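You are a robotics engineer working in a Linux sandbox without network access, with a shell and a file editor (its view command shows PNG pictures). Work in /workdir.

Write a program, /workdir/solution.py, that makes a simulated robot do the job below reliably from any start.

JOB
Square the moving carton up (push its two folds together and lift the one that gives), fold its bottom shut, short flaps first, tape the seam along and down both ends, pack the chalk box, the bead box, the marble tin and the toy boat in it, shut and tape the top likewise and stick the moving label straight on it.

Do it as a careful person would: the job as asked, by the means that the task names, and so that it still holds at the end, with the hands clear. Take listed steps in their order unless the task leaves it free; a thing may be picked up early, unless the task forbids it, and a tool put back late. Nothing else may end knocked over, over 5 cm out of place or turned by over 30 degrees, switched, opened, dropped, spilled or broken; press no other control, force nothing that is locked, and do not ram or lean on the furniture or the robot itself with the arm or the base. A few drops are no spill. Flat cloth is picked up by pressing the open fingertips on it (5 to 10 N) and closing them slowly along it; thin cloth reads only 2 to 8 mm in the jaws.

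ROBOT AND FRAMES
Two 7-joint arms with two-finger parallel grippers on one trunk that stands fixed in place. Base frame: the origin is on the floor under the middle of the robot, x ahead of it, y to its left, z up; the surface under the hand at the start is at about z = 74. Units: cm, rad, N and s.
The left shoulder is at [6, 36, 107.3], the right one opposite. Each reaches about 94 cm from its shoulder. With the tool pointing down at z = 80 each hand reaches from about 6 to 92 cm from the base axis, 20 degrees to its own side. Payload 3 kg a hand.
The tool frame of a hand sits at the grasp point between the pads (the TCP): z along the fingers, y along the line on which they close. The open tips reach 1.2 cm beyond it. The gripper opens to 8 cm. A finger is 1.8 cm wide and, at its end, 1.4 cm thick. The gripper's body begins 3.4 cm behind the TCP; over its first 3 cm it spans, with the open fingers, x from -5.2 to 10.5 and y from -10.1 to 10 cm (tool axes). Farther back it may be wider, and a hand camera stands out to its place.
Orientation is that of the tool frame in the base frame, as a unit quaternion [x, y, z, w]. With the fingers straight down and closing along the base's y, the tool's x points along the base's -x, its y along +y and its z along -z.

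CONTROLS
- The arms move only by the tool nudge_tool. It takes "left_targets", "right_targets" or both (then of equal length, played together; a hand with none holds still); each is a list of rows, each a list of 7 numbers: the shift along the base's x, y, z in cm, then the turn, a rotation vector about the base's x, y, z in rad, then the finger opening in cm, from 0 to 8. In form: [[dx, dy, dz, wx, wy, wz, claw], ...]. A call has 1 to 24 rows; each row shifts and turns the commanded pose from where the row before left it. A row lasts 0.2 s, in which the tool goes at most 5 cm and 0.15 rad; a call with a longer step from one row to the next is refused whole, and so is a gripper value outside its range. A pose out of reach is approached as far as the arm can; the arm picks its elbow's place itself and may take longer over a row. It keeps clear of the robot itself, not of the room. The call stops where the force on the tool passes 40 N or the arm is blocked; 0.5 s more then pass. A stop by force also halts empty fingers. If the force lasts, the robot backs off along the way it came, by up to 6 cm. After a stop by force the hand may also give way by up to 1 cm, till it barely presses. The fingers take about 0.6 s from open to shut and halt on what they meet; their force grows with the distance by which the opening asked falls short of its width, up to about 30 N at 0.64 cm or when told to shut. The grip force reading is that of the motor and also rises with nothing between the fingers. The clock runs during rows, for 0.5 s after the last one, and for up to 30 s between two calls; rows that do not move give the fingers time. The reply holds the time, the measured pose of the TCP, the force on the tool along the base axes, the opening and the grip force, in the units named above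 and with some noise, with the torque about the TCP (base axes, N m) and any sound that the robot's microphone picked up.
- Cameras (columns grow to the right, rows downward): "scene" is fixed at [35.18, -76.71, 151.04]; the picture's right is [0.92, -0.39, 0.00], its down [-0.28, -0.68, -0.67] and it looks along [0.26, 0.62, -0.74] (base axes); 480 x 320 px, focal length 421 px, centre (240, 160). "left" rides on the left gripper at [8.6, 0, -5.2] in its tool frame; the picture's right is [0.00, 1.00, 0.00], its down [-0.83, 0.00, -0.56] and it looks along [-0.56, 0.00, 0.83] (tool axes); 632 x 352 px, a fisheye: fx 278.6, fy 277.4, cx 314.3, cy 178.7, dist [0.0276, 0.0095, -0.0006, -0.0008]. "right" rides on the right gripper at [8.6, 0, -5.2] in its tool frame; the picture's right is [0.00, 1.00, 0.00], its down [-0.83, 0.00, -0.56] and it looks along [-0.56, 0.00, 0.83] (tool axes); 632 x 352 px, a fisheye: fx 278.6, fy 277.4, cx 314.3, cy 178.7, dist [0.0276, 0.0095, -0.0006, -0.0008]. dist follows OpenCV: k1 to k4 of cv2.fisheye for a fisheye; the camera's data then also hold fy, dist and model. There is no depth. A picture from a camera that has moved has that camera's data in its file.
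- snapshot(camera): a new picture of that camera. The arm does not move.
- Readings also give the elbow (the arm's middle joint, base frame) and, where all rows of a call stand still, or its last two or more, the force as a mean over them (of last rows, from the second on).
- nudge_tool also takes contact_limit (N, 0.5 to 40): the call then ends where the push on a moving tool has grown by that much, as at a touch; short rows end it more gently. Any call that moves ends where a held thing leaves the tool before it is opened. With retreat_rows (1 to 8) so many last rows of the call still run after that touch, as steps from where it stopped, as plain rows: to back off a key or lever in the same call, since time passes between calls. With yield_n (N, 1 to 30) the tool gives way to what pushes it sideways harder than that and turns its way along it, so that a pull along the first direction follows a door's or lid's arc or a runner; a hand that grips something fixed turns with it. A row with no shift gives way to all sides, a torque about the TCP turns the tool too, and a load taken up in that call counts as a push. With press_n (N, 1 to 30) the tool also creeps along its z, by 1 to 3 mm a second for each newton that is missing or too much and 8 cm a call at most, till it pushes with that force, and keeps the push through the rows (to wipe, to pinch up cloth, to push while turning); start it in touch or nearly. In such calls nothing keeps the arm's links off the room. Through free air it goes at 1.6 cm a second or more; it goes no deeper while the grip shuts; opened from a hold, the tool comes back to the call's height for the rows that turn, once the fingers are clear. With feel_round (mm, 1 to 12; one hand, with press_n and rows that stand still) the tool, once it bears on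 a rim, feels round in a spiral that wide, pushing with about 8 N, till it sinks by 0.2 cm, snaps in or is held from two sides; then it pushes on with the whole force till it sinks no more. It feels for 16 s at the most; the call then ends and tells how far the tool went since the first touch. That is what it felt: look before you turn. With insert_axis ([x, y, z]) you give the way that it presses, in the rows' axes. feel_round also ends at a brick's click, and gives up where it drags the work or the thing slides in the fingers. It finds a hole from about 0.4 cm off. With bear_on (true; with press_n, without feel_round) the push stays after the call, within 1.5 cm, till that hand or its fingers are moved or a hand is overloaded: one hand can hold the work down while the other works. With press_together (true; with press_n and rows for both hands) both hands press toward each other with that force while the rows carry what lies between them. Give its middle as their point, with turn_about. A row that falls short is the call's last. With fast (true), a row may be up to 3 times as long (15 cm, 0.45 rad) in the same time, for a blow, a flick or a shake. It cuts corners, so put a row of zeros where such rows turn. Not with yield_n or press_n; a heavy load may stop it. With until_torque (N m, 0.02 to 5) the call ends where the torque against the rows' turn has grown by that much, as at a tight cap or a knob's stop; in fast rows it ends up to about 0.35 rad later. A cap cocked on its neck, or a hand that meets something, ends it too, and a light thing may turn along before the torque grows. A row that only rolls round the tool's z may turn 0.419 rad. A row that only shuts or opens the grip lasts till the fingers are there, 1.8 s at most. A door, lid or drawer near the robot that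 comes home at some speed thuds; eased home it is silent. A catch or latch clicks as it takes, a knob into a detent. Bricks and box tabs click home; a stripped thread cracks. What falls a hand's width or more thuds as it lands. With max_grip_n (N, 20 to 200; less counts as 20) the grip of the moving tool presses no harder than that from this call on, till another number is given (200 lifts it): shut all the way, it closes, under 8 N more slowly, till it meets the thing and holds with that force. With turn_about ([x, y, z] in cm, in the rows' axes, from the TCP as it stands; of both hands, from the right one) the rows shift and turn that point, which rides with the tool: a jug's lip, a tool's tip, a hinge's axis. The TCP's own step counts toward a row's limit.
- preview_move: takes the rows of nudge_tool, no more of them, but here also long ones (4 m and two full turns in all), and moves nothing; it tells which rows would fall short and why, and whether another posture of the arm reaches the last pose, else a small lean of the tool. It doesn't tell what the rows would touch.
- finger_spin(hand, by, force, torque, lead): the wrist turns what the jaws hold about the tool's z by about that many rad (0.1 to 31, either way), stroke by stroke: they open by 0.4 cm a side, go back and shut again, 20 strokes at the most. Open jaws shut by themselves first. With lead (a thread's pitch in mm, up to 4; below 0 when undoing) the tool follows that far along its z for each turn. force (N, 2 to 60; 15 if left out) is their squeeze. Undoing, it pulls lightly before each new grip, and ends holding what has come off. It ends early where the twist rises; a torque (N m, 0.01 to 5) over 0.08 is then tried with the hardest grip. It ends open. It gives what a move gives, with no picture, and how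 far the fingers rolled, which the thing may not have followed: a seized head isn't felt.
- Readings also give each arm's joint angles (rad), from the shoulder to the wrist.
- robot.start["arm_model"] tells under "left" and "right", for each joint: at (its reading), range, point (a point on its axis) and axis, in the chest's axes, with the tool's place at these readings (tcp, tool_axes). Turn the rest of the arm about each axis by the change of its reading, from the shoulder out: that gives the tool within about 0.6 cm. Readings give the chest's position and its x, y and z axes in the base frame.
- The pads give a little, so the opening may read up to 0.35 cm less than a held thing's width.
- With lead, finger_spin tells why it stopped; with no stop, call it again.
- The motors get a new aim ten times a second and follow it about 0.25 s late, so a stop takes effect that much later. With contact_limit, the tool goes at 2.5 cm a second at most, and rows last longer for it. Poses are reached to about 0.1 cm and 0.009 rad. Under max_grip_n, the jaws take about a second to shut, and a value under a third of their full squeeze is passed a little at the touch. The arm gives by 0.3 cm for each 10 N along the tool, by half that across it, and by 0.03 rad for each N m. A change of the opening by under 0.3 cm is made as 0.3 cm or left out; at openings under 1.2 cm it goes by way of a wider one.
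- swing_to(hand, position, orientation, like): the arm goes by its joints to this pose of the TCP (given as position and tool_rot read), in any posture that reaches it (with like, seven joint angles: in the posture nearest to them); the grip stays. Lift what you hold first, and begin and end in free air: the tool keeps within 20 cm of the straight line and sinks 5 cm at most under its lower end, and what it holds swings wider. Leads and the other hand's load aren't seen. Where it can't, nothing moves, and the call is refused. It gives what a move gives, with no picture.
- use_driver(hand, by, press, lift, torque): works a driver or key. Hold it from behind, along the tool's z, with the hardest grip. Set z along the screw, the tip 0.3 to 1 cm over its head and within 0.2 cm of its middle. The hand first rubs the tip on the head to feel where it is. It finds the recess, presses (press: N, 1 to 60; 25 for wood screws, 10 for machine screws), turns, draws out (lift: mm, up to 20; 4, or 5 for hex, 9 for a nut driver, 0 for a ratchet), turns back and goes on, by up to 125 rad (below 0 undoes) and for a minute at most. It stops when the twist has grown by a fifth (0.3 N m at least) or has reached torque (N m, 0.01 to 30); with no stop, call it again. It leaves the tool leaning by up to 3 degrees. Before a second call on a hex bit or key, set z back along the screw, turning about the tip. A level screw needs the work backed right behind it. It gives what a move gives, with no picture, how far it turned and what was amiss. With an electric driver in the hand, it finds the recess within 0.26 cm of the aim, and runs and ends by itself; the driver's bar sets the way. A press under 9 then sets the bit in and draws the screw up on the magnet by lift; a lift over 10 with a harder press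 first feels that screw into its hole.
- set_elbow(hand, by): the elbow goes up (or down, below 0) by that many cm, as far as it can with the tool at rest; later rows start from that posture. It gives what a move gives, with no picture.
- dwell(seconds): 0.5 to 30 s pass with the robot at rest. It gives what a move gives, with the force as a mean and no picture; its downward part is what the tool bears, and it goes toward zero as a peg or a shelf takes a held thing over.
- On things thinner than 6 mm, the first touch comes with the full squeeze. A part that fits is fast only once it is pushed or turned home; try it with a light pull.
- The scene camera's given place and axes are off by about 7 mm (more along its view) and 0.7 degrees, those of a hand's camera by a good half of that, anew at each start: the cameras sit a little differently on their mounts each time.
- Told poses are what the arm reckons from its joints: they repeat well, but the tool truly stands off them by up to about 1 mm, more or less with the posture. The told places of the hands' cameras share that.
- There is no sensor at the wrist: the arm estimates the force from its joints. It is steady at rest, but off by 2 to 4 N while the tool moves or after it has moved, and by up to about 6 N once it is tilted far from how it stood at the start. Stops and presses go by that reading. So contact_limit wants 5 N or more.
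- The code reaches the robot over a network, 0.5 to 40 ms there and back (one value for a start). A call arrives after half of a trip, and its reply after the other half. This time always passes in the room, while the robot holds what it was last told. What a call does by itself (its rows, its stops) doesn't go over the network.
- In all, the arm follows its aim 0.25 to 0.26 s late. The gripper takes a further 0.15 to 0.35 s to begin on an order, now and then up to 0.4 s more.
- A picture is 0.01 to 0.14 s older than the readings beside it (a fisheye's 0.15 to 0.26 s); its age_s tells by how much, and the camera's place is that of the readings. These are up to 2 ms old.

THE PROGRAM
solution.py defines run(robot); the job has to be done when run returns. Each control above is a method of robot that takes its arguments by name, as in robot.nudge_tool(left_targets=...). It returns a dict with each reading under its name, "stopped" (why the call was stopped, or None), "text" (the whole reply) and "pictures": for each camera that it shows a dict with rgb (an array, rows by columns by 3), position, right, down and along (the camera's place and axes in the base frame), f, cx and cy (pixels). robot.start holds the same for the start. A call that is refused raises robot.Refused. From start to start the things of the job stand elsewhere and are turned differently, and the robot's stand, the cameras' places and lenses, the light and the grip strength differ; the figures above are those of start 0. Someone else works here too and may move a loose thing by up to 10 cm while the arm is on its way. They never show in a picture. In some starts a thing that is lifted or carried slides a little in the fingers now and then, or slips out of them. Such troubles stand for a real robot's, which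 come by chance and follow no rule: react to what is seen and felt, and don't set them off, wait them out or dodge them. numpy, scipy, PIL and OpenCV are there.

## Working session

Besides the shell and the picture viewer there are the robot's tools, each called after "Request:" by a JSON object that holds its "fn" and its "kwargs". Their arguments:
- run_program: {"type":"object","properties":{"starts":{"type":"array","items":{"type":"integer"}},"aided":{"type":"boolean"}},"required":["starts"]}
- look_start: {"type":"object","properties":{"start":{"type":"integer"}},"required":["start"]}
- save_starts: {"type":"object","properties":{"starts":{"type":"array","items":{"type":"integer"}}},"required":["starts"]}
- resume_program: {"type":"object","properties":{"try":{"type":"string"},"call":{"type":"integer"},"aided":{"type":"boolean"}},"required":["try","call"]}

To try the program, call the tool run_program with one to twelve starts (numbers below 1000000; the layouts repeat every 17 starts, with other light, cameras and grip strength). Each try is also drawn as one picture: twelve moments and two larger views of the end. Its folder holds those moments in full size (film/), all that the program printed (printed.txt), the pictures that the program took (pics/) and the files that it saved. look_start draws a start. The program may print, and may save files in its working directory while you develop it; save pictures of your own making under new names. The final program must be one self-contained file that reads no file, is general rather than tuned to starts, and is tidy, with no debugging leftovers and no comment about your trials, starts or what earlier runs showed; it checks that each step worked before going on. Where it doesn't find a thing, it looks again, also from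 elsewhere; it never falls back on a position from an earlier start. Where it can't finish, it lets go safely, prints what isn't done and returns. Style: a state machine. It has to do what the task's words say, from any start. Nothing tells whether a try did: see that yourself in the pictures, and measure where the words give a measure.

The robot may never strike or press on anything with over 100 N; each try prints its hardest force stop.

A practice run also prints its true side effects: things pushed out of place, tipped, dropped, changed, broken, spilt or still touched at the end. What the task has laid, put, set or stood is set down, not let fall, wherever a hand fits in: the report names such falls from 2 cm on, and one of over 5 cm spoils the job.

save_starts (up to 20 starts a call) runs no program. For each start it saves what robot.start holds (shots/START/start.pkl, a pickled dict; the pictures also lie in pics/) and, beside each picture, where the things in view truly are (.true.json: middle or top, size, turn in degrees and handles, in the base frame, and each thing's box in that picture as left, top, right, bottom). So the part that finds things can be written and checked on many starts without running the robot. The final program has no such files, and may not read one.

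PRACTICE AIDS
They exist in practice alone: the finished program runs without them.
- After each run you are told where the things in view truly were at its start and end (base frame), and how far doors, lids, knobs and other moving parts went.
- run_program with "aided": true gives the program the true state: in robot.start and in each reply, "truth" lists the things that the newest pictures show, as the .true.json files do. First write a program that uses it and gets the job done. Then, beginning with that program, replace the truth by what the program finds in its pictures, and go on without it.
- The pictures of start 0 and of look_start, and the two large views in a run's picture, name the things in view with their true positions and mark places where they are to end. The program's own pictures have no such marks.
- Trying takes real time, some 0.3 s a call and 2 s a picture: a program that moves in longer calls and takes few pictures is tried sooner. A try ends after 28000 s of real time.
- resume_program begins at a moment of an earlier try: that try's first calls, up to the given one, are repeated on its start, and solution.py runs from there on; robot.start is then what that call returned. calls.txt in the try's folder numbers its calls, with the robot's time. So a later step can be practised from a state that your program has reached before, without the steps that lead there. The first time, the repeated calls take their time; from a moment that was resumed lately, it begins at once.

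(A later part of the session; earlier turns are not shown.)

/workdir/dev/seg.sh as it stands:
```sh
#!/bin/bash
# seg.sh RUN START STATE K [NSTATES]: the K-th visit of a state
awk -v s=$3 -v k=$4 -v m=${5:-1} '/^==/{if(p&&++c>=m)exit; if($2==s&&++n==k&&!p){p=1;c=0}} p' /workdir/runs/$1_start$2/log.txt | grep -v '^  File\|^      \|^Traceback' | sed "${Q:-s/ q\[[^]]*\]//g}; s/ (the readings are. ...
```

```bash
cd /workdir && Q='s/ F\[[^]]*\]//g' dev/seg.sh 061 47 take_gun 2 2 | grep '^#\|REF\|==' | cut -c1-110; Q='s/ F\[[^]]*\]//g' dev/seg.sh 061 47 take_gun 1 1 | grep '^#\|REF\|==' | cut -c1-110;  for s in 43 44 45 46 48 49; do Q='s/ F\[[^]]*\]//g' dev/seg.sh 061 $s take_gun 1 1 | grep '^#' | sed -n '1p;5p;$p' | cut -d' ' -f3- | tr '\n' ' '; echo; done
```

```text
== take_gun 343 504s
#345 507s R[58.7 -36.3 102.1] o7.0 q[-1.7 1.2 1.8 2.4 -1.5 1.0 -2.4] 
#347 509s R[54.5 -36.9 86.1] o7.0 q[-1.7 1.2 1.4 2.5 -1.9 0.9 -2.2] 
#349 511s R[54.7 -36.8 86.1] o7.0 q[-1.7 1.7 1.4 2.4 -1.5 1.2 -3.6] right hand out of reach: row 8 (row 8: joi
#350 512s R[54.0 -38.4 89.9] o7.0 q[-1.8 1.7 1.5 2.4 -1.5 1.3 -3.6] right hand out of reach: row 3 (row 3: joi
== take_gun 350 512s
#351 516s sw R[49.5 -34.0 101.4] o7.0 q[-1.7 1.3 1.8 2.4 -0.9 1.4 -1.4] 
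#352 519s sw R[51.0 -37.3 102.0] o7.0 q[-1.4 0.7 1.6 2.1 -0.6 1.7 0.4] 
#353 520s R[51.0 -37.3 102.0] o7.0 q[-1.4 0.7 1.6 2.1 -0.6 1.7 0.4] 
#356 525s R[54.7 -37.1 86.0] o7.0 q[-0.8 0.4 1.0 2.5 1.2 -0.3 1.8] 
#358 526s R[57.5 -36.7 80.7] o7.0 q[-0.7 0.7 0.9 2.4 1.0 -0.5 1.8] 
#359 527s R[58.9 -36.4 78.0] o7.0 q[-0.7 0.8 0.8 2.3 1.0 -0.5 1.8] 
#360 529s R[58.9 -36.5 78.0] o2.2 q[-0.7 0.8 0.8 2.3 1.0 -0.5 1.8] 
#361 530s R[58.8 -36.5 81.8] o2.2 q[-0.6 0.6 0.8 2.4 1.2 -0.4 1.7] 
#362 532s sw R[58.8 -36.4 91.0] o2.2 q[-1.0 0.6 1.2 2.2 1.8 -0.6 1.0] 
REFUSED swing_to it found no way there; nothing moved
#363 534s R[58.7 -36.5 102.1] o2.2 q[-0.8 0.3 0.9 1.9 2.9 -0.6 0.1] 
== take_gun 112 181s
#114 183s R[59.5 -37.3 102.0] o7.0 q[-1.7 1.0 1.7 2.4 -1.4 0.9 -2.3] 
#116 185s R[54.6 -36.6 86.0] o7.0 q[-1.6 1.0 1.3 2.5 -1.9 0.7 -2.1] 
#118 186s R[57.4 -36.2 80.6] o7.0 q[-1.4 1.1 1.2 2.4 -2.0 0.7 -2.1] 
#119 187s R[58.8 -36.0 78.0] o7.0 q[-1.4 1.2 1.1 2.3 -2.1 0.7 -2.1] 
#120 189s R[58.7 -36.1 77.9] o2.2 q[-1.4 1.2 1.1 2.3 -2.1 0.7 -2.1] 
#121 190s R[58.7 -36.1 82.0] o2.2 q[-1.4 1.1 1.2 2.4 -1.9 0.7 -2.1] 
#122 191s sw R[58.7 -36.1 91.0] o2.2 q[-1.6 1.0 1.4 2.4 -1.7 0.7 -2.3] 
#123 192s sw R[58.7 -36.2 102.0] o2.2 q[-1.7 1.0 1.7 2.4 -1.4 0.9 -2.4] 
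R[54.7 -40.3 102.1] o7.0 q[-1.9 1.0 1.8 2.5 -1.4 0.9 -2.3]  R[54.8 -38.4 78.0] o2.2 q[-1.5 1.2 1.1 2.4 -2.1 0.8 -1.9]  sw R[54.8 -38.5 102.0] o2.2 q[-1.9 1.0 1.8 2.5 -1.4 0.9 -2.3]  
R[60.3 -28.3 102.0] o7.0 q[-1.5 0.7 1.7 2.4 -1.3 0.8 -2.1]  R[59.8 -26.8 78.0] o2.2 q[-1.0 1.0 1.0 2.2 -2.0 0.6 -1.7]  sw R[59.8 -26.7 102.0] o2.2 q[-1.5 0.7 1.7 2.4 -1.3 0.7 -2.2]  
R[57.2 -39.0 102.0] o7.0 q[-1.8 1.0 1.8 2.5 -1.4 0.9 -2.3]  R[57.6 -37.0 78.0] o2.2 q[-1.4 1.2 1.1 2.4 -2.1 0.8 -1.9]  sw R[57.4 -36.8 102.0] o2.2 q[-1.7 1.0 1.8 2.5 -1.4 0.9 -2.2]  
R[57.6 -36.3 101.6] o7.0 q[-1.6 1.3 1.8 2.5 -1.6 1.2 -2.2]  R[57.2 -35.1 77.6] o2.2 q[-1.5 1.4 1.2 2.4 -2.2 0.9 -2.0]  sw R[57.4 -35.2 102.0] o2.2 q[-1.6 1.4 1.8 2.5 -1.6 1.3 -2.2]  
R[59.5 -40.0 102.0] o7.0 q[-1.7 1.0 1.7 2.4 -1.4 0.9 -2.4]  R[60.1 -37.9 78.0] o2.2 q[-1.3 1.1 1.1 2.3 -2.1 0.7 -1.9]  R[60.0 -38.0 104.7] o0.0 q[-1.7 1.0 1.8 2.4 -1.4 1.0 -2.2]  
R[58.5 -34.0 102.0] o7.0 q[-1.7 0.9 1.8 2.4 -1.4 0.9 -2.2]  R[58.1 -32.6 78.0] o2.2 q[-1.3 1.1 1.1 2.3 -2.1 0.7 -1.9]  sw R[58.2 -32.7 102.0] o2.2 q[-1.6 1.0 1.8 2.4 -1.4 0.9 -2.3]  
```

```bash
cd /workdir; ls; ls src dev; wc -l src/*.py; cat src/a_geom.py src/b_kin.py
```

```text
__pycache__
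dev
pics
runs
shots
solution.py
src
start0
tmp
dev:
aided.py
base.py
clear.py
e1.py
e2.py
ed.py
g.py
lay.py
lg.sh
lib.py
main.py
mk.py
mk.sh
mont.py
moved.py
names.py
r3.py
r4.py
r5.py
r6.py
reach1.py
reach2.py
seg.sh
sum.sh
t1.py
tools.py
x_fold.py
x_open.py
x_peek.py

src:
a_geom.py
b_kin.py
c_arms.py
d_view.py
e_eyes.py
p_job.py
z_dev.py
  141 src/a_geom.py
  129 src/b_kin.py
  174 src/c_arms.py
  305 src/d_view.py
  165 src/e_eyes.py
  543 src/p_job.py
   68 src/z_dev.py
 1525 total
"""Squares up a moving carton, tapes its bottom, packs four toys, tapes its top and labels it.

Lengths are in cm and angles in degrees, joint angles in rad. A pose is a pair (position, rotation matrix).
"""
from collections import Counter, namedtuple
from functools import partial, reduce

import cv2
import numpy as np
from scipy.optimize import least_squares
from scipy.sparse import coo_matrix
from scipy.sparse.csgraph import dijkstra
from scipy.spatial import cKDTree
from scipy.spatial.transform import Rotation

LEFT, RIGHT = "left", "right"
HANDS = (LEFT, RIGHT)
SIDE, OTHER = {LEFT: 1, RIGHT: -1}, {LEFT: RIGHT, RIGHT: LEFT}
X, Y, UP = np.eye(3)
TABLE = 74.0
WALL, FLAP, CARD = 10.1, 7.6, 0.35      # the carton is 22 by 15 inside
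RIM = {True: 17.7, False: 10.35}        # height of its upper creases, bottom up or not
PINCH = 8.0                             # where a long flap is held, from its middle
BOARD = 1.1
FINGER_ROOM = 3.0


class Trouble(Exception):
    """A step did not work."""


# ---------------------------------------------------------------- geometry

def vec(*values):
    return np.array(values, float)


def unit(v):
    return np.asarray(v, float) / np.linalg.norm(v)


def sin(degrees):
    return np.sin(np.radians(degrees))


def cos(degrees):
    return np.cos(np.radians(degrees))


def heading(degrees):
    return vec(cos(degrees), sin(degrees), 0)


def bearing(v):
    return np.degrees(np.arctan2(v[1], v[0]))


def wrap(degrees, period=360):
    return (degrees + period / 2) % period - period / 2


def turn(axis, degrees):
    return Rotation.from_rotvec(unit(axis) * np.radians(degrees)).as_matrix()


def tool(fingers, camera):
    """Orientation of a hand whose fingers point one way and whose camera stands out the other way."""
    z = unit(fingers)
    x = unit(camera - z * np.dot(camera, z))
    return np.column_stack([x, np.cross(z, x), z])


def leaning(camera, degrees=0.0):
    """Fingers down, camera toward a level direction, the wrist leaning toward the camera's side."""
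    return tool(-UP * cos(degrees) - camera * sin(degrees), camera)


class Place:
    """A level frame: a along its heading, b to the left of that, z above the table."""

    def __init__(self, x, y, yaw):
        self.x, self.y, self.yaw = float(x), float(y), float(yaw)
        self.values = self.x, self.y, self.yaw
        self.a, self.b = heading(yaw), heading(yaw + 90)

    def __call__(self, a=0.0, b=0.0, z=0.0):
        return vec(self.x, self.y, TABLE + z) + a * self.a + b * self.b

    def local(self, point):
        d = point - self()
        return np.stack([d @ self.a, d @ self.b, d[..., 2]], -1)

    def pose(self, z=0.0):
        return self(0, 0, z), turn(UP, self.yaw)

    def moved(self, a=0.0, b=0.0, yaw=0.0):
        return Place(*self(a, b)[:2], self.yaw + yaw)

    def facing(self, yaw, period=180):
        """The same place with the one of its equivalent headings that is nearest to yaw."""
        return Place(self.x, self.y, yaw + wrap(self.yaw - yaw, period))


def compose(outer, inner):
    return outer[0] + outer[1] @ inner[0], outer[1] @ inner[1]


def inverse(pose):
    return -pose[1].T @ pose[0], pose[1].T


def raised(pose, shift):
    return (pose[0] + shift, *pose[1:])


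def withdrawn(pose, distance):
    return raised(pose, -distance * pose[1][:, 2])


def leg(first, second):
    """The shift and the rotation vector from one pose to another."""
    return np.r_[second[0] - first[0], Rotation.from_matrix(second[1] @ first[1].T).as_rotvec()]


def advanced(pose, by):
    return pose[0] + by[:3], Rotation.from_rotvec(by[3:6]).as_matrix() @ pose[1]


def pieces(by, step, angle):
    return max(1, int(np.ceil(max(np.linalg.norm(by[:3]) / step, np.linalg.norm(by[3:]) / angle) - 1e-6)))


def dense(poses, step, angle):
    out = [poses[0][:2]]
    for first, second in zip(poses, poses[1:]):
        by = leg(first, second)
        n = pieces(by, step, angle)
        out += [advanced(first, by * i / n) for i in range(1, n + 1)]
    return out


# ---------------------------------------------------------------- arm kinematics (the left arm mirrors the right)

JOINT_LOW = vec(-2.86, -1.73, -2.86, 0.1, -2.86, -0.58, -3.65)
JOINT_HIGH = vec(2.86, 1.73, 2.86, 3.04, 2.86, 3.12, 2.08)
SHOULDER = vec(6, -36, 107.3)
UPPER_ARM, FOREARM, WRIST = vec(8.25, 0, 31.6), vec(-8.25, 0, 38.4), vec(-8.8, 0, 20.7)
MIRROR = {LEFT: vec(1, -1, 1), RIGHT: vec(1, 1, 1)}
HAND_POINTS = np.array([[0, 0, 1.2], [0, 10, -3.4], [0, -10, -3.4], [11, 0, -5], [0, 0, -14]])


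def mirrored(hand, pose):
    m = MIRROR[hand]
    return pose[0] * m, pose[1] * np.outer(m, m)


def about_z(q):
    c, s, o = np.cos(q), np.sin(q), np.zeros_like(q)
    return np.moveaxis(np.array([[c, -s, o], [s, c, o], [o, o, o + 1]]), (0, 1), (-2, -1))


def about_y(q):
    c, s, o = np.cos(q), np.sin(q), np.zeros_like(q)
    return np.moveaxis(np.array([[c, o, s], [o, o + 1, o], [-s, o, c]]), (0, 1), (-2, -1))


def forward(q):
    """Tool position and orientation, elbow, wrist and link orientations of the right arm."""
    links = [about_z(q[..., 0])]
    for i, about in enumerate((about_y, about_z, about_y, about_z, about_y, about_z), 1):
        links.append(links[-1] @ about(q[..., i]))
    elbow = SHOULDER + links[2] @ UPPER_ARM
    wrist = elbow + links[3] @ FOREARM
    return wrist + links[5] @ WRIST, links[6], elbow, wrist, links


def postures(hand, pose, samples=160):
    """The postures that reach a pose with the second joint positive, over the range of the last joint."""
    p, axes = mirrored(hand, pose)
    q7 = np.linspace(JOINT_LOW[6], JOINT_HIGH[6], samples)
    link6 = axes @ about_z(-q7)
    wrist = p - SHOULDER - link6 @ WRIST
    upper, fore = np.linalg.norm(UPPER_ARM), np.linalg.norm(FOREARM)
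    found = []
    with np.errstate(invalid="ignore", divide="ignore"):
        q4 = 0.467 + np.arccos(((wrist ** 2).sum(1) - upper ** 2 - fore ** 2) / (2 * upper * fore))
        in4, in6 = about_y(-q4) @ UPPER_ARM + FOREARM, np.einsum("nji,nj->ni", link6, wrist)
        roll = np.arcsin(-in6[:, 1] / in4[:, 0])
        for q5 in (roll, (2 * np.pi - roll) % (2 * np.pi) - np.pi):
            q6 = np.arctan2(in4[:, 0] * np.cos(q5), in4[:, 2]) - np.arctan2(in6[:, 0], in6[:, 2])
            q6 = (q6 + 2) % (2 * np.pi) - 2
            m = link6 @ about_y(-q6) @ about_z(-q5) @ about_y(-q4)
            found.append(np.stack([np.arctan2(m[:, 1, 2], m[:, 0, 2]), np.arccos(m[:, 2, 2]),
                                   np.arctan2(m[:, 2, 1], -m[:, 2, 0]), q4, q5, q6, q7], 1))
        q = np.concatenate(found)
        return q[((q > JOINT_LOW) & (q < JOINT_HIGH)).all(1)]


def ease(q):
    """How far a posture is from the joints' ends, the table, the other arm's base and an upright upper arm."""
    _, _, elbow, wrist, _ = forward(q)
    other_base = np.linalg.norm(wrist[..., :2] - vec(6, 36), axis=-1)
    return np.minimum.reduce([np.minimum(q - JOINT_LOW, JOINT_HIGH - q).min(-1), (elbow[..., 2] - 96) / 30,
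                              (wrist[..., 2] - 83) / 20, (other_base - 18) / 20, (-14 - elbow[..., 1]) / 30,
                              q[..., 1] - 0.1])


def follow(hand, q, poses):
    """The least ease on the way, and the last posture, of arms that follow poses with the least joint motion."""
    worst = ease(q)
    for pose in dense(poses, 3, 0.12):
        p, axes = mirrored(hand, pose)
        for last in (False, False, True):
            tcp, now, elbow, wrist, links = forward(q)
            error = np.c_[(p - tcp) / 30, Rotation.from_matrix(axes @ now.transpose(0, 2, 1)).as_rotvec()]
            if last:
                worst = np.minimum(worst, ease(q) - 20 * np.linalg.norm(error, axis=1))
                break
            axis = np.stack([link[..., 1 if i % 2 else 2] for i, link in enumerate(links)], 1)
            origin = np.stack([elbow * 0 + SHOULDER] * 3 + [elbow, wrist, wrist, tcp], 1)
            jt = np.concatenate([np.cross(axis, tcp[:, None] - origin) / 30, axis], 2)
            q = q + (jt @ np.linalg.solve(jt.transpose(0, 2, 1) @ jt + 1e-4 * np.eye(6), error[..., None]))[..., 0]
    return worst, q


def best_ease(hand, poses):
    choices = postures(hand, poses[0], 60)
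    return follow(hand, choices, poses)[0].max() if len(choices) else -np.inf


def body_points(hand, q, load=None):
    tcp, axes, elbow, wrist, _ = forward(q)
    points = (HAND_POINTS if load is None else np.r_[HAND_POINTS, load]) * MIRROR[hand]
    points = tcp[..., None, :] + np.einsum("...ij,nj->...ni", axes, points)
    return np.concatenate([points, np.stack([elbow, (elbow + wrist) / 2, wrist], -2)], -2) * MIRROR[hand]


def stops(first, last):
    """Postures on the straight way between two, so close that the tool neither swings wide nor sags between them."""
    tcp = forward(np.linspace(first, last, 11))[0]
    wide = np.linalg.norm(tcp - np.linspace(tcp[0], tcp[-1], 11), axis=1).max()
    if wide < 14 and tcp[:, 2].min() > min(tcp[0, 2], tcp[-1, 2]) - 3 and np.abs(last - first).max() < 2.5:
        return [last]
    return stops(first, (first + last) / 2) + stops((first + last) / 2, last)


def joint_path(hand, poses, link=0.3):
    """One posture for each of closely spaced poses, where the elbow and wrist may shift freely on the way."""
    found = [postures(hand, pose, 240) for pose in poses]
    if not all(len(q) for q in found):
        return None
    stage = np.concatenate([np.full(len(q), i) for i, q in enumerate(found)])
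    q = np.concatenate(found)
    room = ease(q)
    pairs = cKDTree(np.c_[q, stage * link * 0.6]).query_pairs(link * 1.2, output_type="ndarray")
    pairs = pairs[(np.abs(np.diff(stage[pairs], axis=1))[:, 0] <= 1) & (room[pairs].min(1) > 0.03)]
    cost = (np.linalg.norm(q[pairs[:, 0]] - q[pairs[:, 1]], axis=1) + 0.02) * (1 + (0.3 / room[pairs].min(1)) ** 2)
    total, before, _ = dijkstra(coo_matrix((cost, pairs.T), (len(q),) * 2), False, np.flatnonzero(stage == 0),
                                return_predecessors=True, min_only=True)
    ends = np.flatnonzero(stage == len(poses) - 1)
    node = ends[np.argmin(total[ends])]
    if not np.isfinite(total[node]):
        return None
    path = {}
    while node >= 0:
        path[stage[node]] = q[node]
        node = before[node]
    return [path[i] for i in range(len(poses))]
```

```bash
cd /workdir; cat src/c_arms.py
```

```text
# ---------------------------------------------------------------- moving the arms

class Arms:
    """Keeps the commanded poses and the newest readings, and turns lists of poses into rows."""

    def __init__(self, robot):
        self.robot = robot
        self.readings = dict(robot.start)
        self.heard = ""
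        self.aim = {hand: self.pose(hand) for hand in HANDS}
        self.claw = {hand: float(np.clip(self.opening(hand), 0, 8)) for hand in HANDS}

    def call(self, name, **arguments):
        reply = getattr(self.robot, name)(**arguments)
        self.readings.update(reply)
        self.heard += " " + str(reply.get("heard") or "")
        return reply

    def pose(self, hand):
        return (np.array(self.readings[hand + "_position"], float),
                Rotation.from_quat(self.readings[hand + "_tool_rot"]).as_matrix())

    def force(self, hand):
        return np.array(self.readings[hand + "_force"], float)

    def opening(self, hand):
        return float(self.readings[hand + "_opening"])

    def joints(self, hand):
        return np.array(self.readings[hand + "_joint angles"], float)

    def shifted(self, hand, shift):
        return self.aim[hand][0] + shift, self.aim[hand][1]

    def rows(self, ways, step, angle):
        """Rows for ways, each a list of (position, orientation[, opening]); their n-th poses are reached together."""
        out = {hand: [] for hand in ways}
        at = {hand: (*self.aim[hand], self.claw[hand]) for hand in ways}
        for i in range(max(map(len, ways.values()))):
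            goal = {hand: (*way[i], at[hand][2])[:3] if i < len(way) else at[hand] for hand, way in ways.items()}
            legs = {hand: leg(at[hand], goal[hand]) for hand in ways}
            n = max(pieces(by, step, angle) for by in legs.values())
            for hand, by in legs.items():
                out[hand] += [[*map(float, by / n), float(goal[hand][2])]] * n
            at = goal
        return out

    def move(self, ways, step=4.8, angle=0.145, hold=0, strict=True, **options):
        """Plays the ways. Returns whether they ran to their end; if strict, anything else is trouble."""
        rows = self.rows(ways, step, angle)
        rows = {hand: r + [[0.0] * 6 + r[-1][6:]] * hold for hand, r in rows.items()}
        for first in range(0, len(next(iter(rows.values()))), 24):
            part = {hand: r[first:first + 24] for hand, r in rows.items()}
            reply = self.call("nudge_tool", **{hand + "_targets": r for hand, r in part.items()}, **options)
            short = bool(reply["stopped"]) or "out of reach" in reply["text"]
            for hand, r in part.items():
                self.claw[hand] = r[-1][6]
                self.aim[hand] = self.pose(hand) if short else reduce(advanced, r, self.aim[hand])
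            if short:
                if strict:
                    raise Trouble("a move ended early (%s)" % (reply["stopped"] or "out of reach"))
                return False
        return True

    def shift(self, shifts, **options):
        return self.move({hand: [self.shifted(hand, d)] for hand, d in shifts.items()}, **options)

    def grip(self, openings, **options):
        return self.move({hand: [(*self.aim[hand], c)] for hand, c in openings.items()}, **options)

    def swing(self, hand, pose, like):
        """Goes to a pose by the joints. Returns False if the arm finds no way there."""
        try:
            reply = self.call("swing_to", hand=hand, position=list(map(float, pose[0])), like=list(map(float, like)),
                              orientation=list(map(float, Rotation.from_matrix(pose[1]).as_quat())))
        except self.robot.Refused:
            return False
        self.aim[hand] = self.pose(hand)
        if reply["stopped"]:
            raise Trouble("the %s arm was stopped on its way" % hand)
        return True

    def route(self, hand, goal, floor, load=None):
        """Swings to a posture, by way of another one where that keeps the arm over the floor and off the other."""
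        other = body_points(OTHER[hand], self.joints(OTHER[hand]))
        for attempt in range(6):
            now = self.joints(hand)
            spread = np.random.default_rng(attempt).normal(size=(400, 7)) * np.linspace(0.1 * attempt, 1.2, 400)[:, None]
            via = np.clip((now + goal) / 2 + spread, JOINT_LOW + 0.1, JOINT_HIGH - 0.1)
            share = np.linspace(0, 1, 12)[:, None, None]
            points = body_points(hand, np.concatenate([now + share * (via - now), via + share * (goal - via)]), load)
            apart = np.linalg.norm(points[..., None, :] - other, axis=-1).min(-1)
            room = np.stack([points[..., 2] - floor, apart - 16 - attempt,
                             np.hypot(points[..., 0], points[..., 1]) - 22 - 2 * attempt], -1)
            lack = np.maximum(0, np.minimum(0, np.minimum(room[0], room[-1])) - room).max((0, 2, 3))
            travel = np.linalg.norm(np.diff(points[:, :, 0], axis=0), axis=-1).sum(0)
            best = np.argmin(lack + np.linalg.norm(via - now, axis=1) + np.linalg.norm(goal - via, axis=1) + 0.03 * travel)
            way = stops(now, via[best]) + stops(via[best], goal) if best > 20 or attempt else stops(now, goal)
            if all(self.swing(hand, mirrored(hand, forward(q)[:2]), q) for q in way):
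                return
            eased = np.clip(self.joints(hand), JOINT_LOW + 0.3, JOINT_HIGH - 0.3)
            self.move({hand: [(self.aim[hand][0] + UP, mirrored(hand, forward(eased)[:2])[1])]}, strict=False)
        raise Trouble("the %s arm finds no way" % hand)

    def reaches(self, hand, poses):
        """Whether the joints let the arm follow some poses from here when it picks its elbow's place itself."""
        poses = [self.aim[hand], *(poses[round(i)] for i in np.linspace(0, len(poses) - 1, min(len(poses), 24)))]
        rows = [[*map(float, leg(first, second)), self.claw[hand]] for first, second in zip(poses, poses[1:])]
        try:
            text = self.call("preview_move", **{hand + "_targets": rows})["text"]
        except self.robot.Refused:
            return True
        return "at its end" not in text and "stretched" not in text

    def openings(self, hand, poses):
        """A few unlike postures from which to follow some poses, the best first. None stands for a plain move."""
        now, choices = self.joints(hand), postures(hand, poses[0])
        if not len(choices):
            raise Trouble("a place is out of the %s arm's reach" % hand)
        room, found = follow(hand, choices, poses)[0], []
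        if follow(hand, now[None], [self.aim[hand], *poses])[0][0] >= min(0.15, room.max() - 0.05):
            found = [None] * self.reaches(hand, poses)
        score = np.minimum(room, 0.4) - 0.03 * np.abs(choices - now).sum(1)
        for i in np.argsort(-score):
            if room[i] > min(0.05, room.max() - 0.1) and all(q is None or np.linalg.norm(q - choices[i]) > 0.9 for q in found):
                found.append(choices[i])
        return found[:3]

    def enter(self, plans, floor=98.0, load=None):
        """Takes each hand through free air to the first of its poses, in a posture that can follow the others."""
        def plainly(hands):
            if self.move({hand: plans[hand][:1] for hand in hands}, strict=False):
                return True
            if self.readings["stopped"]:
                raise Trouble("something is in the way of the arms")
            return False

        goals = {hand: self.openings(hand, poses) for hand, poses in plans.items()}
        if all(found[0] is None for found in goals.values()) and plainly(plans):
            return
        for hand, poses in plans.items():
            for goal in goals[hand]:
                if goal is not None:
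                    self.route(hand, goal, floor, load)
                if plainly([hand]) and (goal is None or len(poses) == 1 or self.reaches(hand, poses[1:])):
                    break
            if np.linalg.norm(self.pose(hand)[0] - poses[0][0]) > 1:
                raise Trouble("the %s arm does not get to its place" % hand)

    def glide(self, hand, poses, last):
        """Swings through poses while the posture changes evenly into the one given for the last of them."""
        first = self.joints(hand)
        for i, pose in enumerate(poses, 1):
            choices = postures(hand, pose, 400)
            apart = np.linalg.norm(choices - first - (last - first) * i / len(poses), axis=1)
            if not self.swing(hand, pose, choices[np.argmin(apart)]):
                self.move({hand: [pose]}, step=2, angle=0.08)

    def feel(self, hand, direction, force, most):
        """Goes on in short steps till the hand presses with a force. Returns how far it went."""
        free = [self.force(hand)]
        for gone in np.arange(0.25, most + 0.01, 0.25):
            self.shift({hand: 0.25 * direction}, hold=2)
            push = (np.median(free, 0) - self.force(hand)) @ direction
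            if push > force:
                return gone
            if push < force / 2:
                free.append(self.force(hand))
        raise Trouble("the %s hand felt nothing where it should" % hand)

    def picture(self, camera):
        return self.call("snapshot", camera=camera)["pictures"][camera]
```

```bash
cd /workdir; cat src/d_view.py
```

```text
# ---------------------------------------------------------------- pictures

# Hue, its spread, and the least and most saturation, of the log colour ratios against the white table.
COLOURS = {"card": (57, 13, 0.17, 0.62), "yellow": (79, 11, 0.25, 0.9), "brown": (36, 13, 0.15, 0.45),
           "blue": (-133, 22, 0.25, 3), "purple": (-64, 25, 0.25, 3), "red": (3, 20, 0.45, 3),
           "teal": (-178, 22, 0.25, 3), "green": (151, 18, 0.4, 3), "roll": (57, 14, 0.55, 3)}


class Camera:
    """What is learnt about a hand's camera: its white, and a shift and turn of its mount in its own axes."""

    def __init__(self):
        self.white, self.mount = None, np.zeros(6)


class View:
    """A picture from a hand's camera."""

    def __init__(self, camera, picture, pose, opening):
        self.camera, self.position = camera, np.array(picture["position"], float)
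        self.axes = Rotation.from_matrix(np.column_stack([picture[k] for k in ("right", "down", "along")])).as_matrix()
        self.focal, self.centre = vec(picture["f"], picture["fy"]), vec(picture["cx"], picture["cy"])
        self.lens = np.r_[np.array(picture["dist"], float)[::-1], 1]
        self.rgb = cv2.GaussianBlur(np.asarray(picture["rgb"], np.float32), (0, 0), 0.8)
        self.free = self.unblocked(pose, opening)
        light = np.log(self.rgb + 4)
        self.tint = np.dstack([light[..., 0] - light[..., 1], light[..., 1] - light[..., 2], light[..., 1]])
        if camera.white is None:
            table = self.sample(self.tint, self.project(grid(vec(65, 0, TABLE), 30, 50, 1))).reshape(-1, 3)
            table = table[(np.hypot(*(table[:, :2] - vec(0.04, 0.09)).T) < 0.2) & (np.abs(table[:, 2] - 4.5) < 1.03)]
            if len(table) < 50:
                raise Trouble("the table is not in view")
            camera.white = np.median(table[table[:, 2] >= np.median(table[:, 2])], 0).astype(np.float32)
        self.tint -= camera.white

    def unblocked(self, pose, opening):
        """Where the picture shows neither the hand itself nor the lens's rim."""
        free = np.zeros(self.rgb.shape[:2], np.uint8)
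        cv2.circle(free, tuple(map(int, self.centre)), int(self.focal[0] * 1.1), 1, -1)
        free[-22:] = free[:3] = 0
        for side in (-1, 1):
            finger = [(x, side * (opening / 2 + y), z) for x in (-1.1, 1.1) for y, z in
                      ((-0.2, 1.35), (1.6, 1.35), (-0.2, -1.2), (3.3, -2), (0.3, -3.4), (4.5, -3.4))]
            corners = self.project(pose[0] + np.array(finger) @ pose[1].T).astype(np.int32)
            cv2.fillConvexPoly(free, cv2.convexHull(corners), 0)
        return cv2.erode(free, np.ones((9, 9), np.uint8)).astype(np.float32)

    def eye(self, mount=None):
        mount = self.camera.mount if mount is None else mount
        return self.position + self.axes @ mount[:3], self.axes @ Rotation.from_rotvec(mount[3:]).as_matrix()

    def project(self, points, mount=None):
        position, axes = self.eye(mount)
        d = (points - position) @ axes
        off = np.hypot(d[..., 0], d[..., 1]) + 1e-9
        angle = np.minimum(np.arctan2(off, d[..., 2]), 1.6)
        return self.centre + self.focal * d[..., :2] * (angle * np.polyval(self.lens, angle ** 2) / off)[..., None]

    def rays(self, pixels):
        d = (pixels - self.centre) / self.focal
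        angle = bent = np.linalg.norm(d, axis=-1, keepdims=True) + 1e-9
        for _ in range(5):
            angle = bent / np.polyval(self.lens, angle ** 2)
        return np.concatenate([d * np.sin(angle) / bent, np.cos(angle)], -1) @ self.eye()[1].T

    @staticmethod
    def sample(image, pixels):
        where = pixels.reshape(len(pixels), -1, 2).astype(np.float32)
        return cv2.remap(image, where, None, cv2.INTER_LINEAR).reshape(pixels.shape[:-1] + image.shape[2:])

    def like(self, colour):
        """How much each pixel has a colour, from 0 to 1."""
        strength = np.hypot(self.tint[..., 0], self.tint[..., 1])
        if colour == "white":
            return np.clip((0.2 - strength) / 0.1, 0, 1) * np.clip((self.tint[..., 2] + 0.9) / 0.5, 0, 1)
        if colour == "label":
            return np.minimum(1, self.like("white") + self.like("green"))
        hue, spread, least, most = COLOURS[colour]
        off = wrap(np.degrees(np.arctan2(self.tint[..., 1], self.tint[..., 0])) - hue) / spread
        return (np.clip((strength - least) / 0.12 + 0.5, 0, 1) * np.clip((most - strength) / 0.12 + 0.5, 0, 1)
                / (1 + off ** 4)).astype(np.float32)


def grid(middle, half_x, half_y, cell):
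    x, y = np.meshgrid(np.arange(-half_x, half_x + 0.01, cell), np.arange(-half_y, half_y + 0.01, cell))
    return middle + np.stack([x, y, 0 * x], -1)


def find_patch(views, colour, size, middle, reach, cell, plain=True):
    """The place, and how well it is filled, of the level rectangle of a size that best covers a colour."""
    points = grid(middle, reach, reach, cell)
    pixels = [view.project(points) for view in views]
    seen = [view.sample(view.free, at) for view, at in zip(views, pixels)]
    score = sum(s * view.sample(1.2 * view.like(colour) - 0.2 - 0.6 * plain * view.like("white"), at)
                for view, at, s in zip(views, pixels, seen))
    score = score / np.maximum(sum(seen), 1)
    best, centre = (-1, None), ((len(points) - 1) / 2,) * 2
    for yaw in range(-90, 90, 3):
        spin = cv2.getRotationMatrix2D(centre, yaw, 1)
        filled = cv2.blur(cv2.warpAffine(score, spin, score.shape), [int(s / cell) | 1 for s in size])
        _, most, _, at = cv2.minMaxLoc(filled)
        if most > best[0]:
            best = most, Place(*middle[:2], yaw).moved(*(np.array(at) - centre) * cell)
    return best[1], best[0]


# ---------------------------------------------------------------- fitting shapes to outlines
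# A shape is an array of slabs, each a corner and three edges.

def block(x, y, z):
    return np.array([[(x[0], y[0], z[0]), (x[1] - x[0]) * X, (y[1] - y[0]) * Y, (z[1] - z[0]) * UP]])


def disc(x, y, radius, z):
    bar = block(0.978 * radius * vec(-1, 1), 0.262 * radius * vec(-1, 1), z)
    return np.concatenate([posed(bar, (vec(x, y, 0), turn(UP, yaw))) for yaw in range(0, 180, 30)])


def posed(slabs, pose):
    return slabs @ pose[1].T + np.outer(vec(1, 0, 0, 0), pose[0])


def level(slabs, height, x, y, yaw):
    return posed(slabs, Place(x, y, yaw).pose(height))


def covered(view, slabs, pixels):
    """Whether the rays through some pixels meet any of the slabs."""
    own = np.linalg.inv(slabs[:, 1:])
    start = np.einsum("si,sij->sj", view.eye()[0] - slabs[:, 0], own)[:, None]
    along = np.einsum("ni,sij->snj", view.rays(pixels), own) + 1e-12
    first, second = -start / along, (1 - start) / along
    return (np.minimum(first, second).max(2) < np.maximum(first, second).min(2)).any(0)


def on_slabs(slabs, index, shares):
    return slabs[index, 0] + np.einsum("ni,nij->nj", shares, slabs[index, 1:])


def outline(view, slabs, spacing):
    """Points of a shape's outline in a view: their slab, their place on it, their pixel and the outward direction."""
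    eyes = np.einsum("si,sij->sj", view.eye()[0] - slabs[:, 0], np.linalg.inv(slabs[:, 1:]))
    found = []
    for i, eye in enumerate(eyes):
        facing = eye < 0, eye > 1
        for k, m, n in ((0, 1, 2), (1, 2, 0), (2, 0, 1)):
            count = int(np.linalg.norm(slabs[i, k + 1]) / spacing)
            for s, t in ((0, 0), (0, 1), (1, 0), (1, 1)):
                if count and facing[s][m] != facing[t][n]:
                    rows = np.zeros((count, 7))
                    rows[:, [0, 1 + m, 1 + n, 4 + k]] = i, s, t, 1
                    rows[:, 1 + k] = (np.arange(count) + 0.5) / count
                    found.append(rows)
    found = np.concatenate(found)
    index, shares, edge = found[:, 0].astype(int), found[:, 1:4], found[:, 4:]
    pixels = view.project(on_slabs(slabs, index, shares))
    along = view.project(on_slabs(slabs, index, shares + 0.01 * edge)) - pixels
    inward = view.project(on_slabs(slabs, index, shares + 0.05 * (0.5 - shares) * (1 - edge))) - pixels
    normals = along[:, ::-1] * vec(1, -1) / (np.linalg.norm(along, axis=1, keepdims=True) + 1e-9)
    normals *= -np.sign((normals * inward).sum(1, keepdims=True))
    keep = (view.sample(view.free, pixels) > 0.9) & ~covered(view, slabs, pixels + 2.5 * normals)
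    return index[keep], shares[keep], pixels[keep], normals[keep]


def edges(view, like, pixels, normals, reach):
    """How far outward from each pixel a colour ends, and how clearly."""
    offsets = np.arange(-reach - 4, reach + 4.1, 0.5)
    lines = pixels[:, None] + normals[:, None] * offsets[:, None]
    colour, rgb = view.sample(like, lines), view.sample(view.rgb, lines)
    step = (colour[:, :-16] + colour[:, 3:-13] - colour[:, 13:-3] - colour[:, 16:]) / 2
    step *= view.sample(view.free, lines)[:, 8:-8]
    sharp = np.linalg.norm(rgb[:, 6:-10] - rgb[:, 10:-6], axis=2)
    best = np.argmax(step * np.sqrt(sharp) * (1 - 0.4 * np.abs(offsets[8:-8]) / reach), 1)
    return offsets[8:-8][best], np.clip(step[np.arange(len(best)), best], 0, 1)


class Fit:
    """Values of a shape that make its outline meet the ends of a colour in some views."""

    def __init__(self, shape, colour, views, values, spread, spacing=0.8):
        self.shape, self.views, self.spacing = shape, views, spacing
        self.likes = [view.like(colour) for view in views]
        self.prior, self.spread = np.array(values, float), np.array(spread, float)
        self.values, self.pairs, self.agreement = self.prior, [], 0.0

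    @property
    def place(self):
        return Place(*self.values[:3])

    def match(self, reach):
        slabs, self.pairs, agree = self.shape(*self.values), [], [np.zeros(12)]
        for view, like in zip(self.views, self.likes):
            index, shares, pixels, normals = outline(view, slabs, self.spacing)
            if len(index):
                offset, weight = edges(view, like, pixels, normals, reach)
                self.pairs.append((view, index, shares, pixels + offset[:, None] * normals, normals, weight))
                agree.append((np.abs(offset) < 2.1) & (weight > 0.25))
        self.agreement = np.concatenate(agree).mean()

    def search(self, reach, swing):
        """Takes the first three values, a level place, to the best within a distance and an angle."""
        slabs, middle = self.shape(*self.values), vec(*self.values[:2], 0)
        shifts, yaws = grid(0 * UP, reach, reach, 0.8).reshape(-1, 1, 3), np.arange(-swing, swing + 1, 5)
        score = np.zeros((len(yaws), len(shifts)))
        for view, like in zip(self.views, self.likes):
            index, shares, _, normals = outline(view, slabs, 2 * self.spacing)
            for row, yaw in zip(score, yaws if len(index) else ()):
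                pixels = view.project((on_slabs(slabs, index, shares) - middle) @ turn(UP, yaw).T + middle + shifts)
                step = view.sample(like, pixels - 7 * normals) - view.sample(like, pixels + 7 * normals)
                row += (step * view.sample(view.free, pixels)).sum(1)
        i, j = np.unravel_index(np.argmax(score), score.shape)
        self.prior = self.values = np.r_[self.values[:3] + vec(*shifts[j, 0, :2], yaws[i]), self.values[3:]]
        return self

    def misses(self, values, mounts, scale):
        slabs, out = self.shape(*values), [(values - self.prior) / self.spread * 3]
        for view, index, shares, pixels, normals, weight in self.pairs:
            miss = ((view.project(on_slabs(slabs, index, shares), mounts.get(view.camera)) - pixels) * normals).sum(1)
            out.append(weight * np.sign(miss) * scale * np.sqrt(np.log1p((miss / scale) ** 2)))
        return np.concatenate(out)


def settle(fits, reaches=(14, 8, 4, 4), cameras=()):
    """Refines some fits together, and with them the mounts of some cameras."""
    play = vec(0.27, 0.27, 0.27, 0.005, 0.005, 0.005)
    cuts = np.cumsum([len(fit.values) for fit in fits] + [6] * len(cameras))[:-1]
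    for reach in reaches:
        def misses(values):
            parts = np.split(values, cuts)
            mounts = {camera: part * play for camera, part in zip(cameras, parts[len(fits):])}
            return np.concatenate([fit.misses(part, mounts, reach / 4) for fit, part in zip(fits, parts)]
                                  + [3 * part for part in parts[len(fits):]])

        for fit in fits:
            fit.match(reach)
        start = np.concatenate([fit.values for fit in fits] + [camera.mount / play for camera in cameras])
        parts = np.split(least_squares(misses, start, max_nfev=6, x_scale="jac").x, cuts)
        for fit, part in zip(fits, parts):
            fit.values = part
        for camera, part in zip(cameras, parts[len(fits):]):
            camera.mount = part * play
    for fit in fits:
        fit.match(4)
    return fits[0]


# ---------------------------------------------------------------- the shapes of the things

def carton(origin, u, v, shear, first=(0, 0, 0, 0), second=(0, 0, 0, 0)):
    """Walls and flaps round the carton's middle; u is along a long wall. The flaps' angles are inward from straight."""
    w = np.cross(u, v)
    long, short = 22 * u, 15 * (cos(shear) * u + sin(shear) * v)
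    corner, slabs = origin - (long + short) / 2, []
    for i, side in enumerate((long, short, -long, -short)):
        out = unit(np.cross(side, w))
        slabs.append([corner - WALL / 2 * w, side, CARD * out, WALL * w])
        for end, angle in ((w, first[i]), (-w, second[i])):
            thick = CARD * (out * cos(angle) + end * sin(angle))
            slabs.append([corner + (WALL * end + 0.5 * unit(side) + CARD * out - thick) / 2, side - 0.5 * unit(side),
                          thick, FLAP * (end * cos(angle) - out * sin(angle))])
        corner = corner + side
    return np.array(slabs)


def lying_carton(x, y, yaw, shear=2):
    """Placed by its left fold."""
    fold = Place(x, y, yaw)
    return carton(fold(11 + 7.5 * cos(shear), 0, CARD + 7.5 * sin(shear)), fold.a, UP, shear)


def flat_carton(x, y, yaw):
    return lying_carton(*Place(x, y, yaw)(-18.5)[:2], yaw)


def standing_carton(bottom_up, x, y, yaw, shear, *flaps):
    """The upper flaps are in the order of their sides: b, -a, -b, a."""
    box = Place(x, y, yaw)
    middle = box(0, 0, RIM[bottom_up] - WALL / 2)
    return carton(middle, -box.a, -box.b, shear, flaps, [0 if bottom_up else 90] * 4)


board = partial(level, block((-17.5, 17.5), (-15, 15), (0, BOARD)), 0)

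# The label has its green band toward x. The fingertips hold it at NIP, which is its origin while it is held.
LABEL, FEEDER, NIP = block((-5.7, 5.7), (-3.8, 3.8), (-0.02, 0)), 8.6, -3.9
BAND = block((2.85 - NIP, 5.7 - NIP), (-3.8, 3.8), (-0.02, 0))
LABEL_GRIP = -1.2 * X, tool(X, -Y)

# The gun's frame has its origin where the handle is held, x toward the roller and z along the roll's axis.
GUN = np.concatenate([block((-10.3, 2.6), (-1, 1), (-1.8, 1.2)), disc(8.4, 2.67, 3.7, (2.3, 2.6))])
GUN_HEIGHT, ROLLER = 4.0, vec(19.05, -3.3, 0)
GUN_GRIP = np.zeros(3), turn(Y, -27) @ np.diag([1.0, -1, -1])
GUN_POINTS = np.array([ROLLER, (8.4, 8.2, 0), (-10.3, 0, 0)]) @ GUN_GRIP[1]


# A toy is held with the TCP at a height over its foot; its slot is where the TCP goes in the carton: a, b, z, and the
# hand's roll and lean, which keep its body and camera off the rim.
Toy = namedtuple("Toy", "name colour size slabs grip slot")
HULL = np.concatenate([block((-4.2, 3.2), (-2, 2), (0, 1.7)), [[(0.4, 0, 0), (2.8, -2, 0), (2.8, 2, 0), 1.7 * UP]]])
TOYS = (Toy("chalk box", "blue", (9.2, 5.4), block((-4.6, 4.6), (-2.7, 2.7), (0, 2.6)), 2.4, (0, -0.8, 2.95, 0, 22)),
        Toy("bead box", "purple", (7.8, 5), block((-3.9, 3.9), (-2.5, 2.5), (0, 3.4)), 3.3, (6.2, 0.8, 4.9, 23, 11)),
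        Toy("marble tin", "red", (5.4, 5.4), disc(0, 0, 2.7, (0, 3.5)), 3.4, (-6.1, 0.8, 5.2, -21, 11)),
        Toy("toy boat", "teal", (8.6, 4), HULL, 1.8, (0, -0.3, 4.85, 0, 16)))
```

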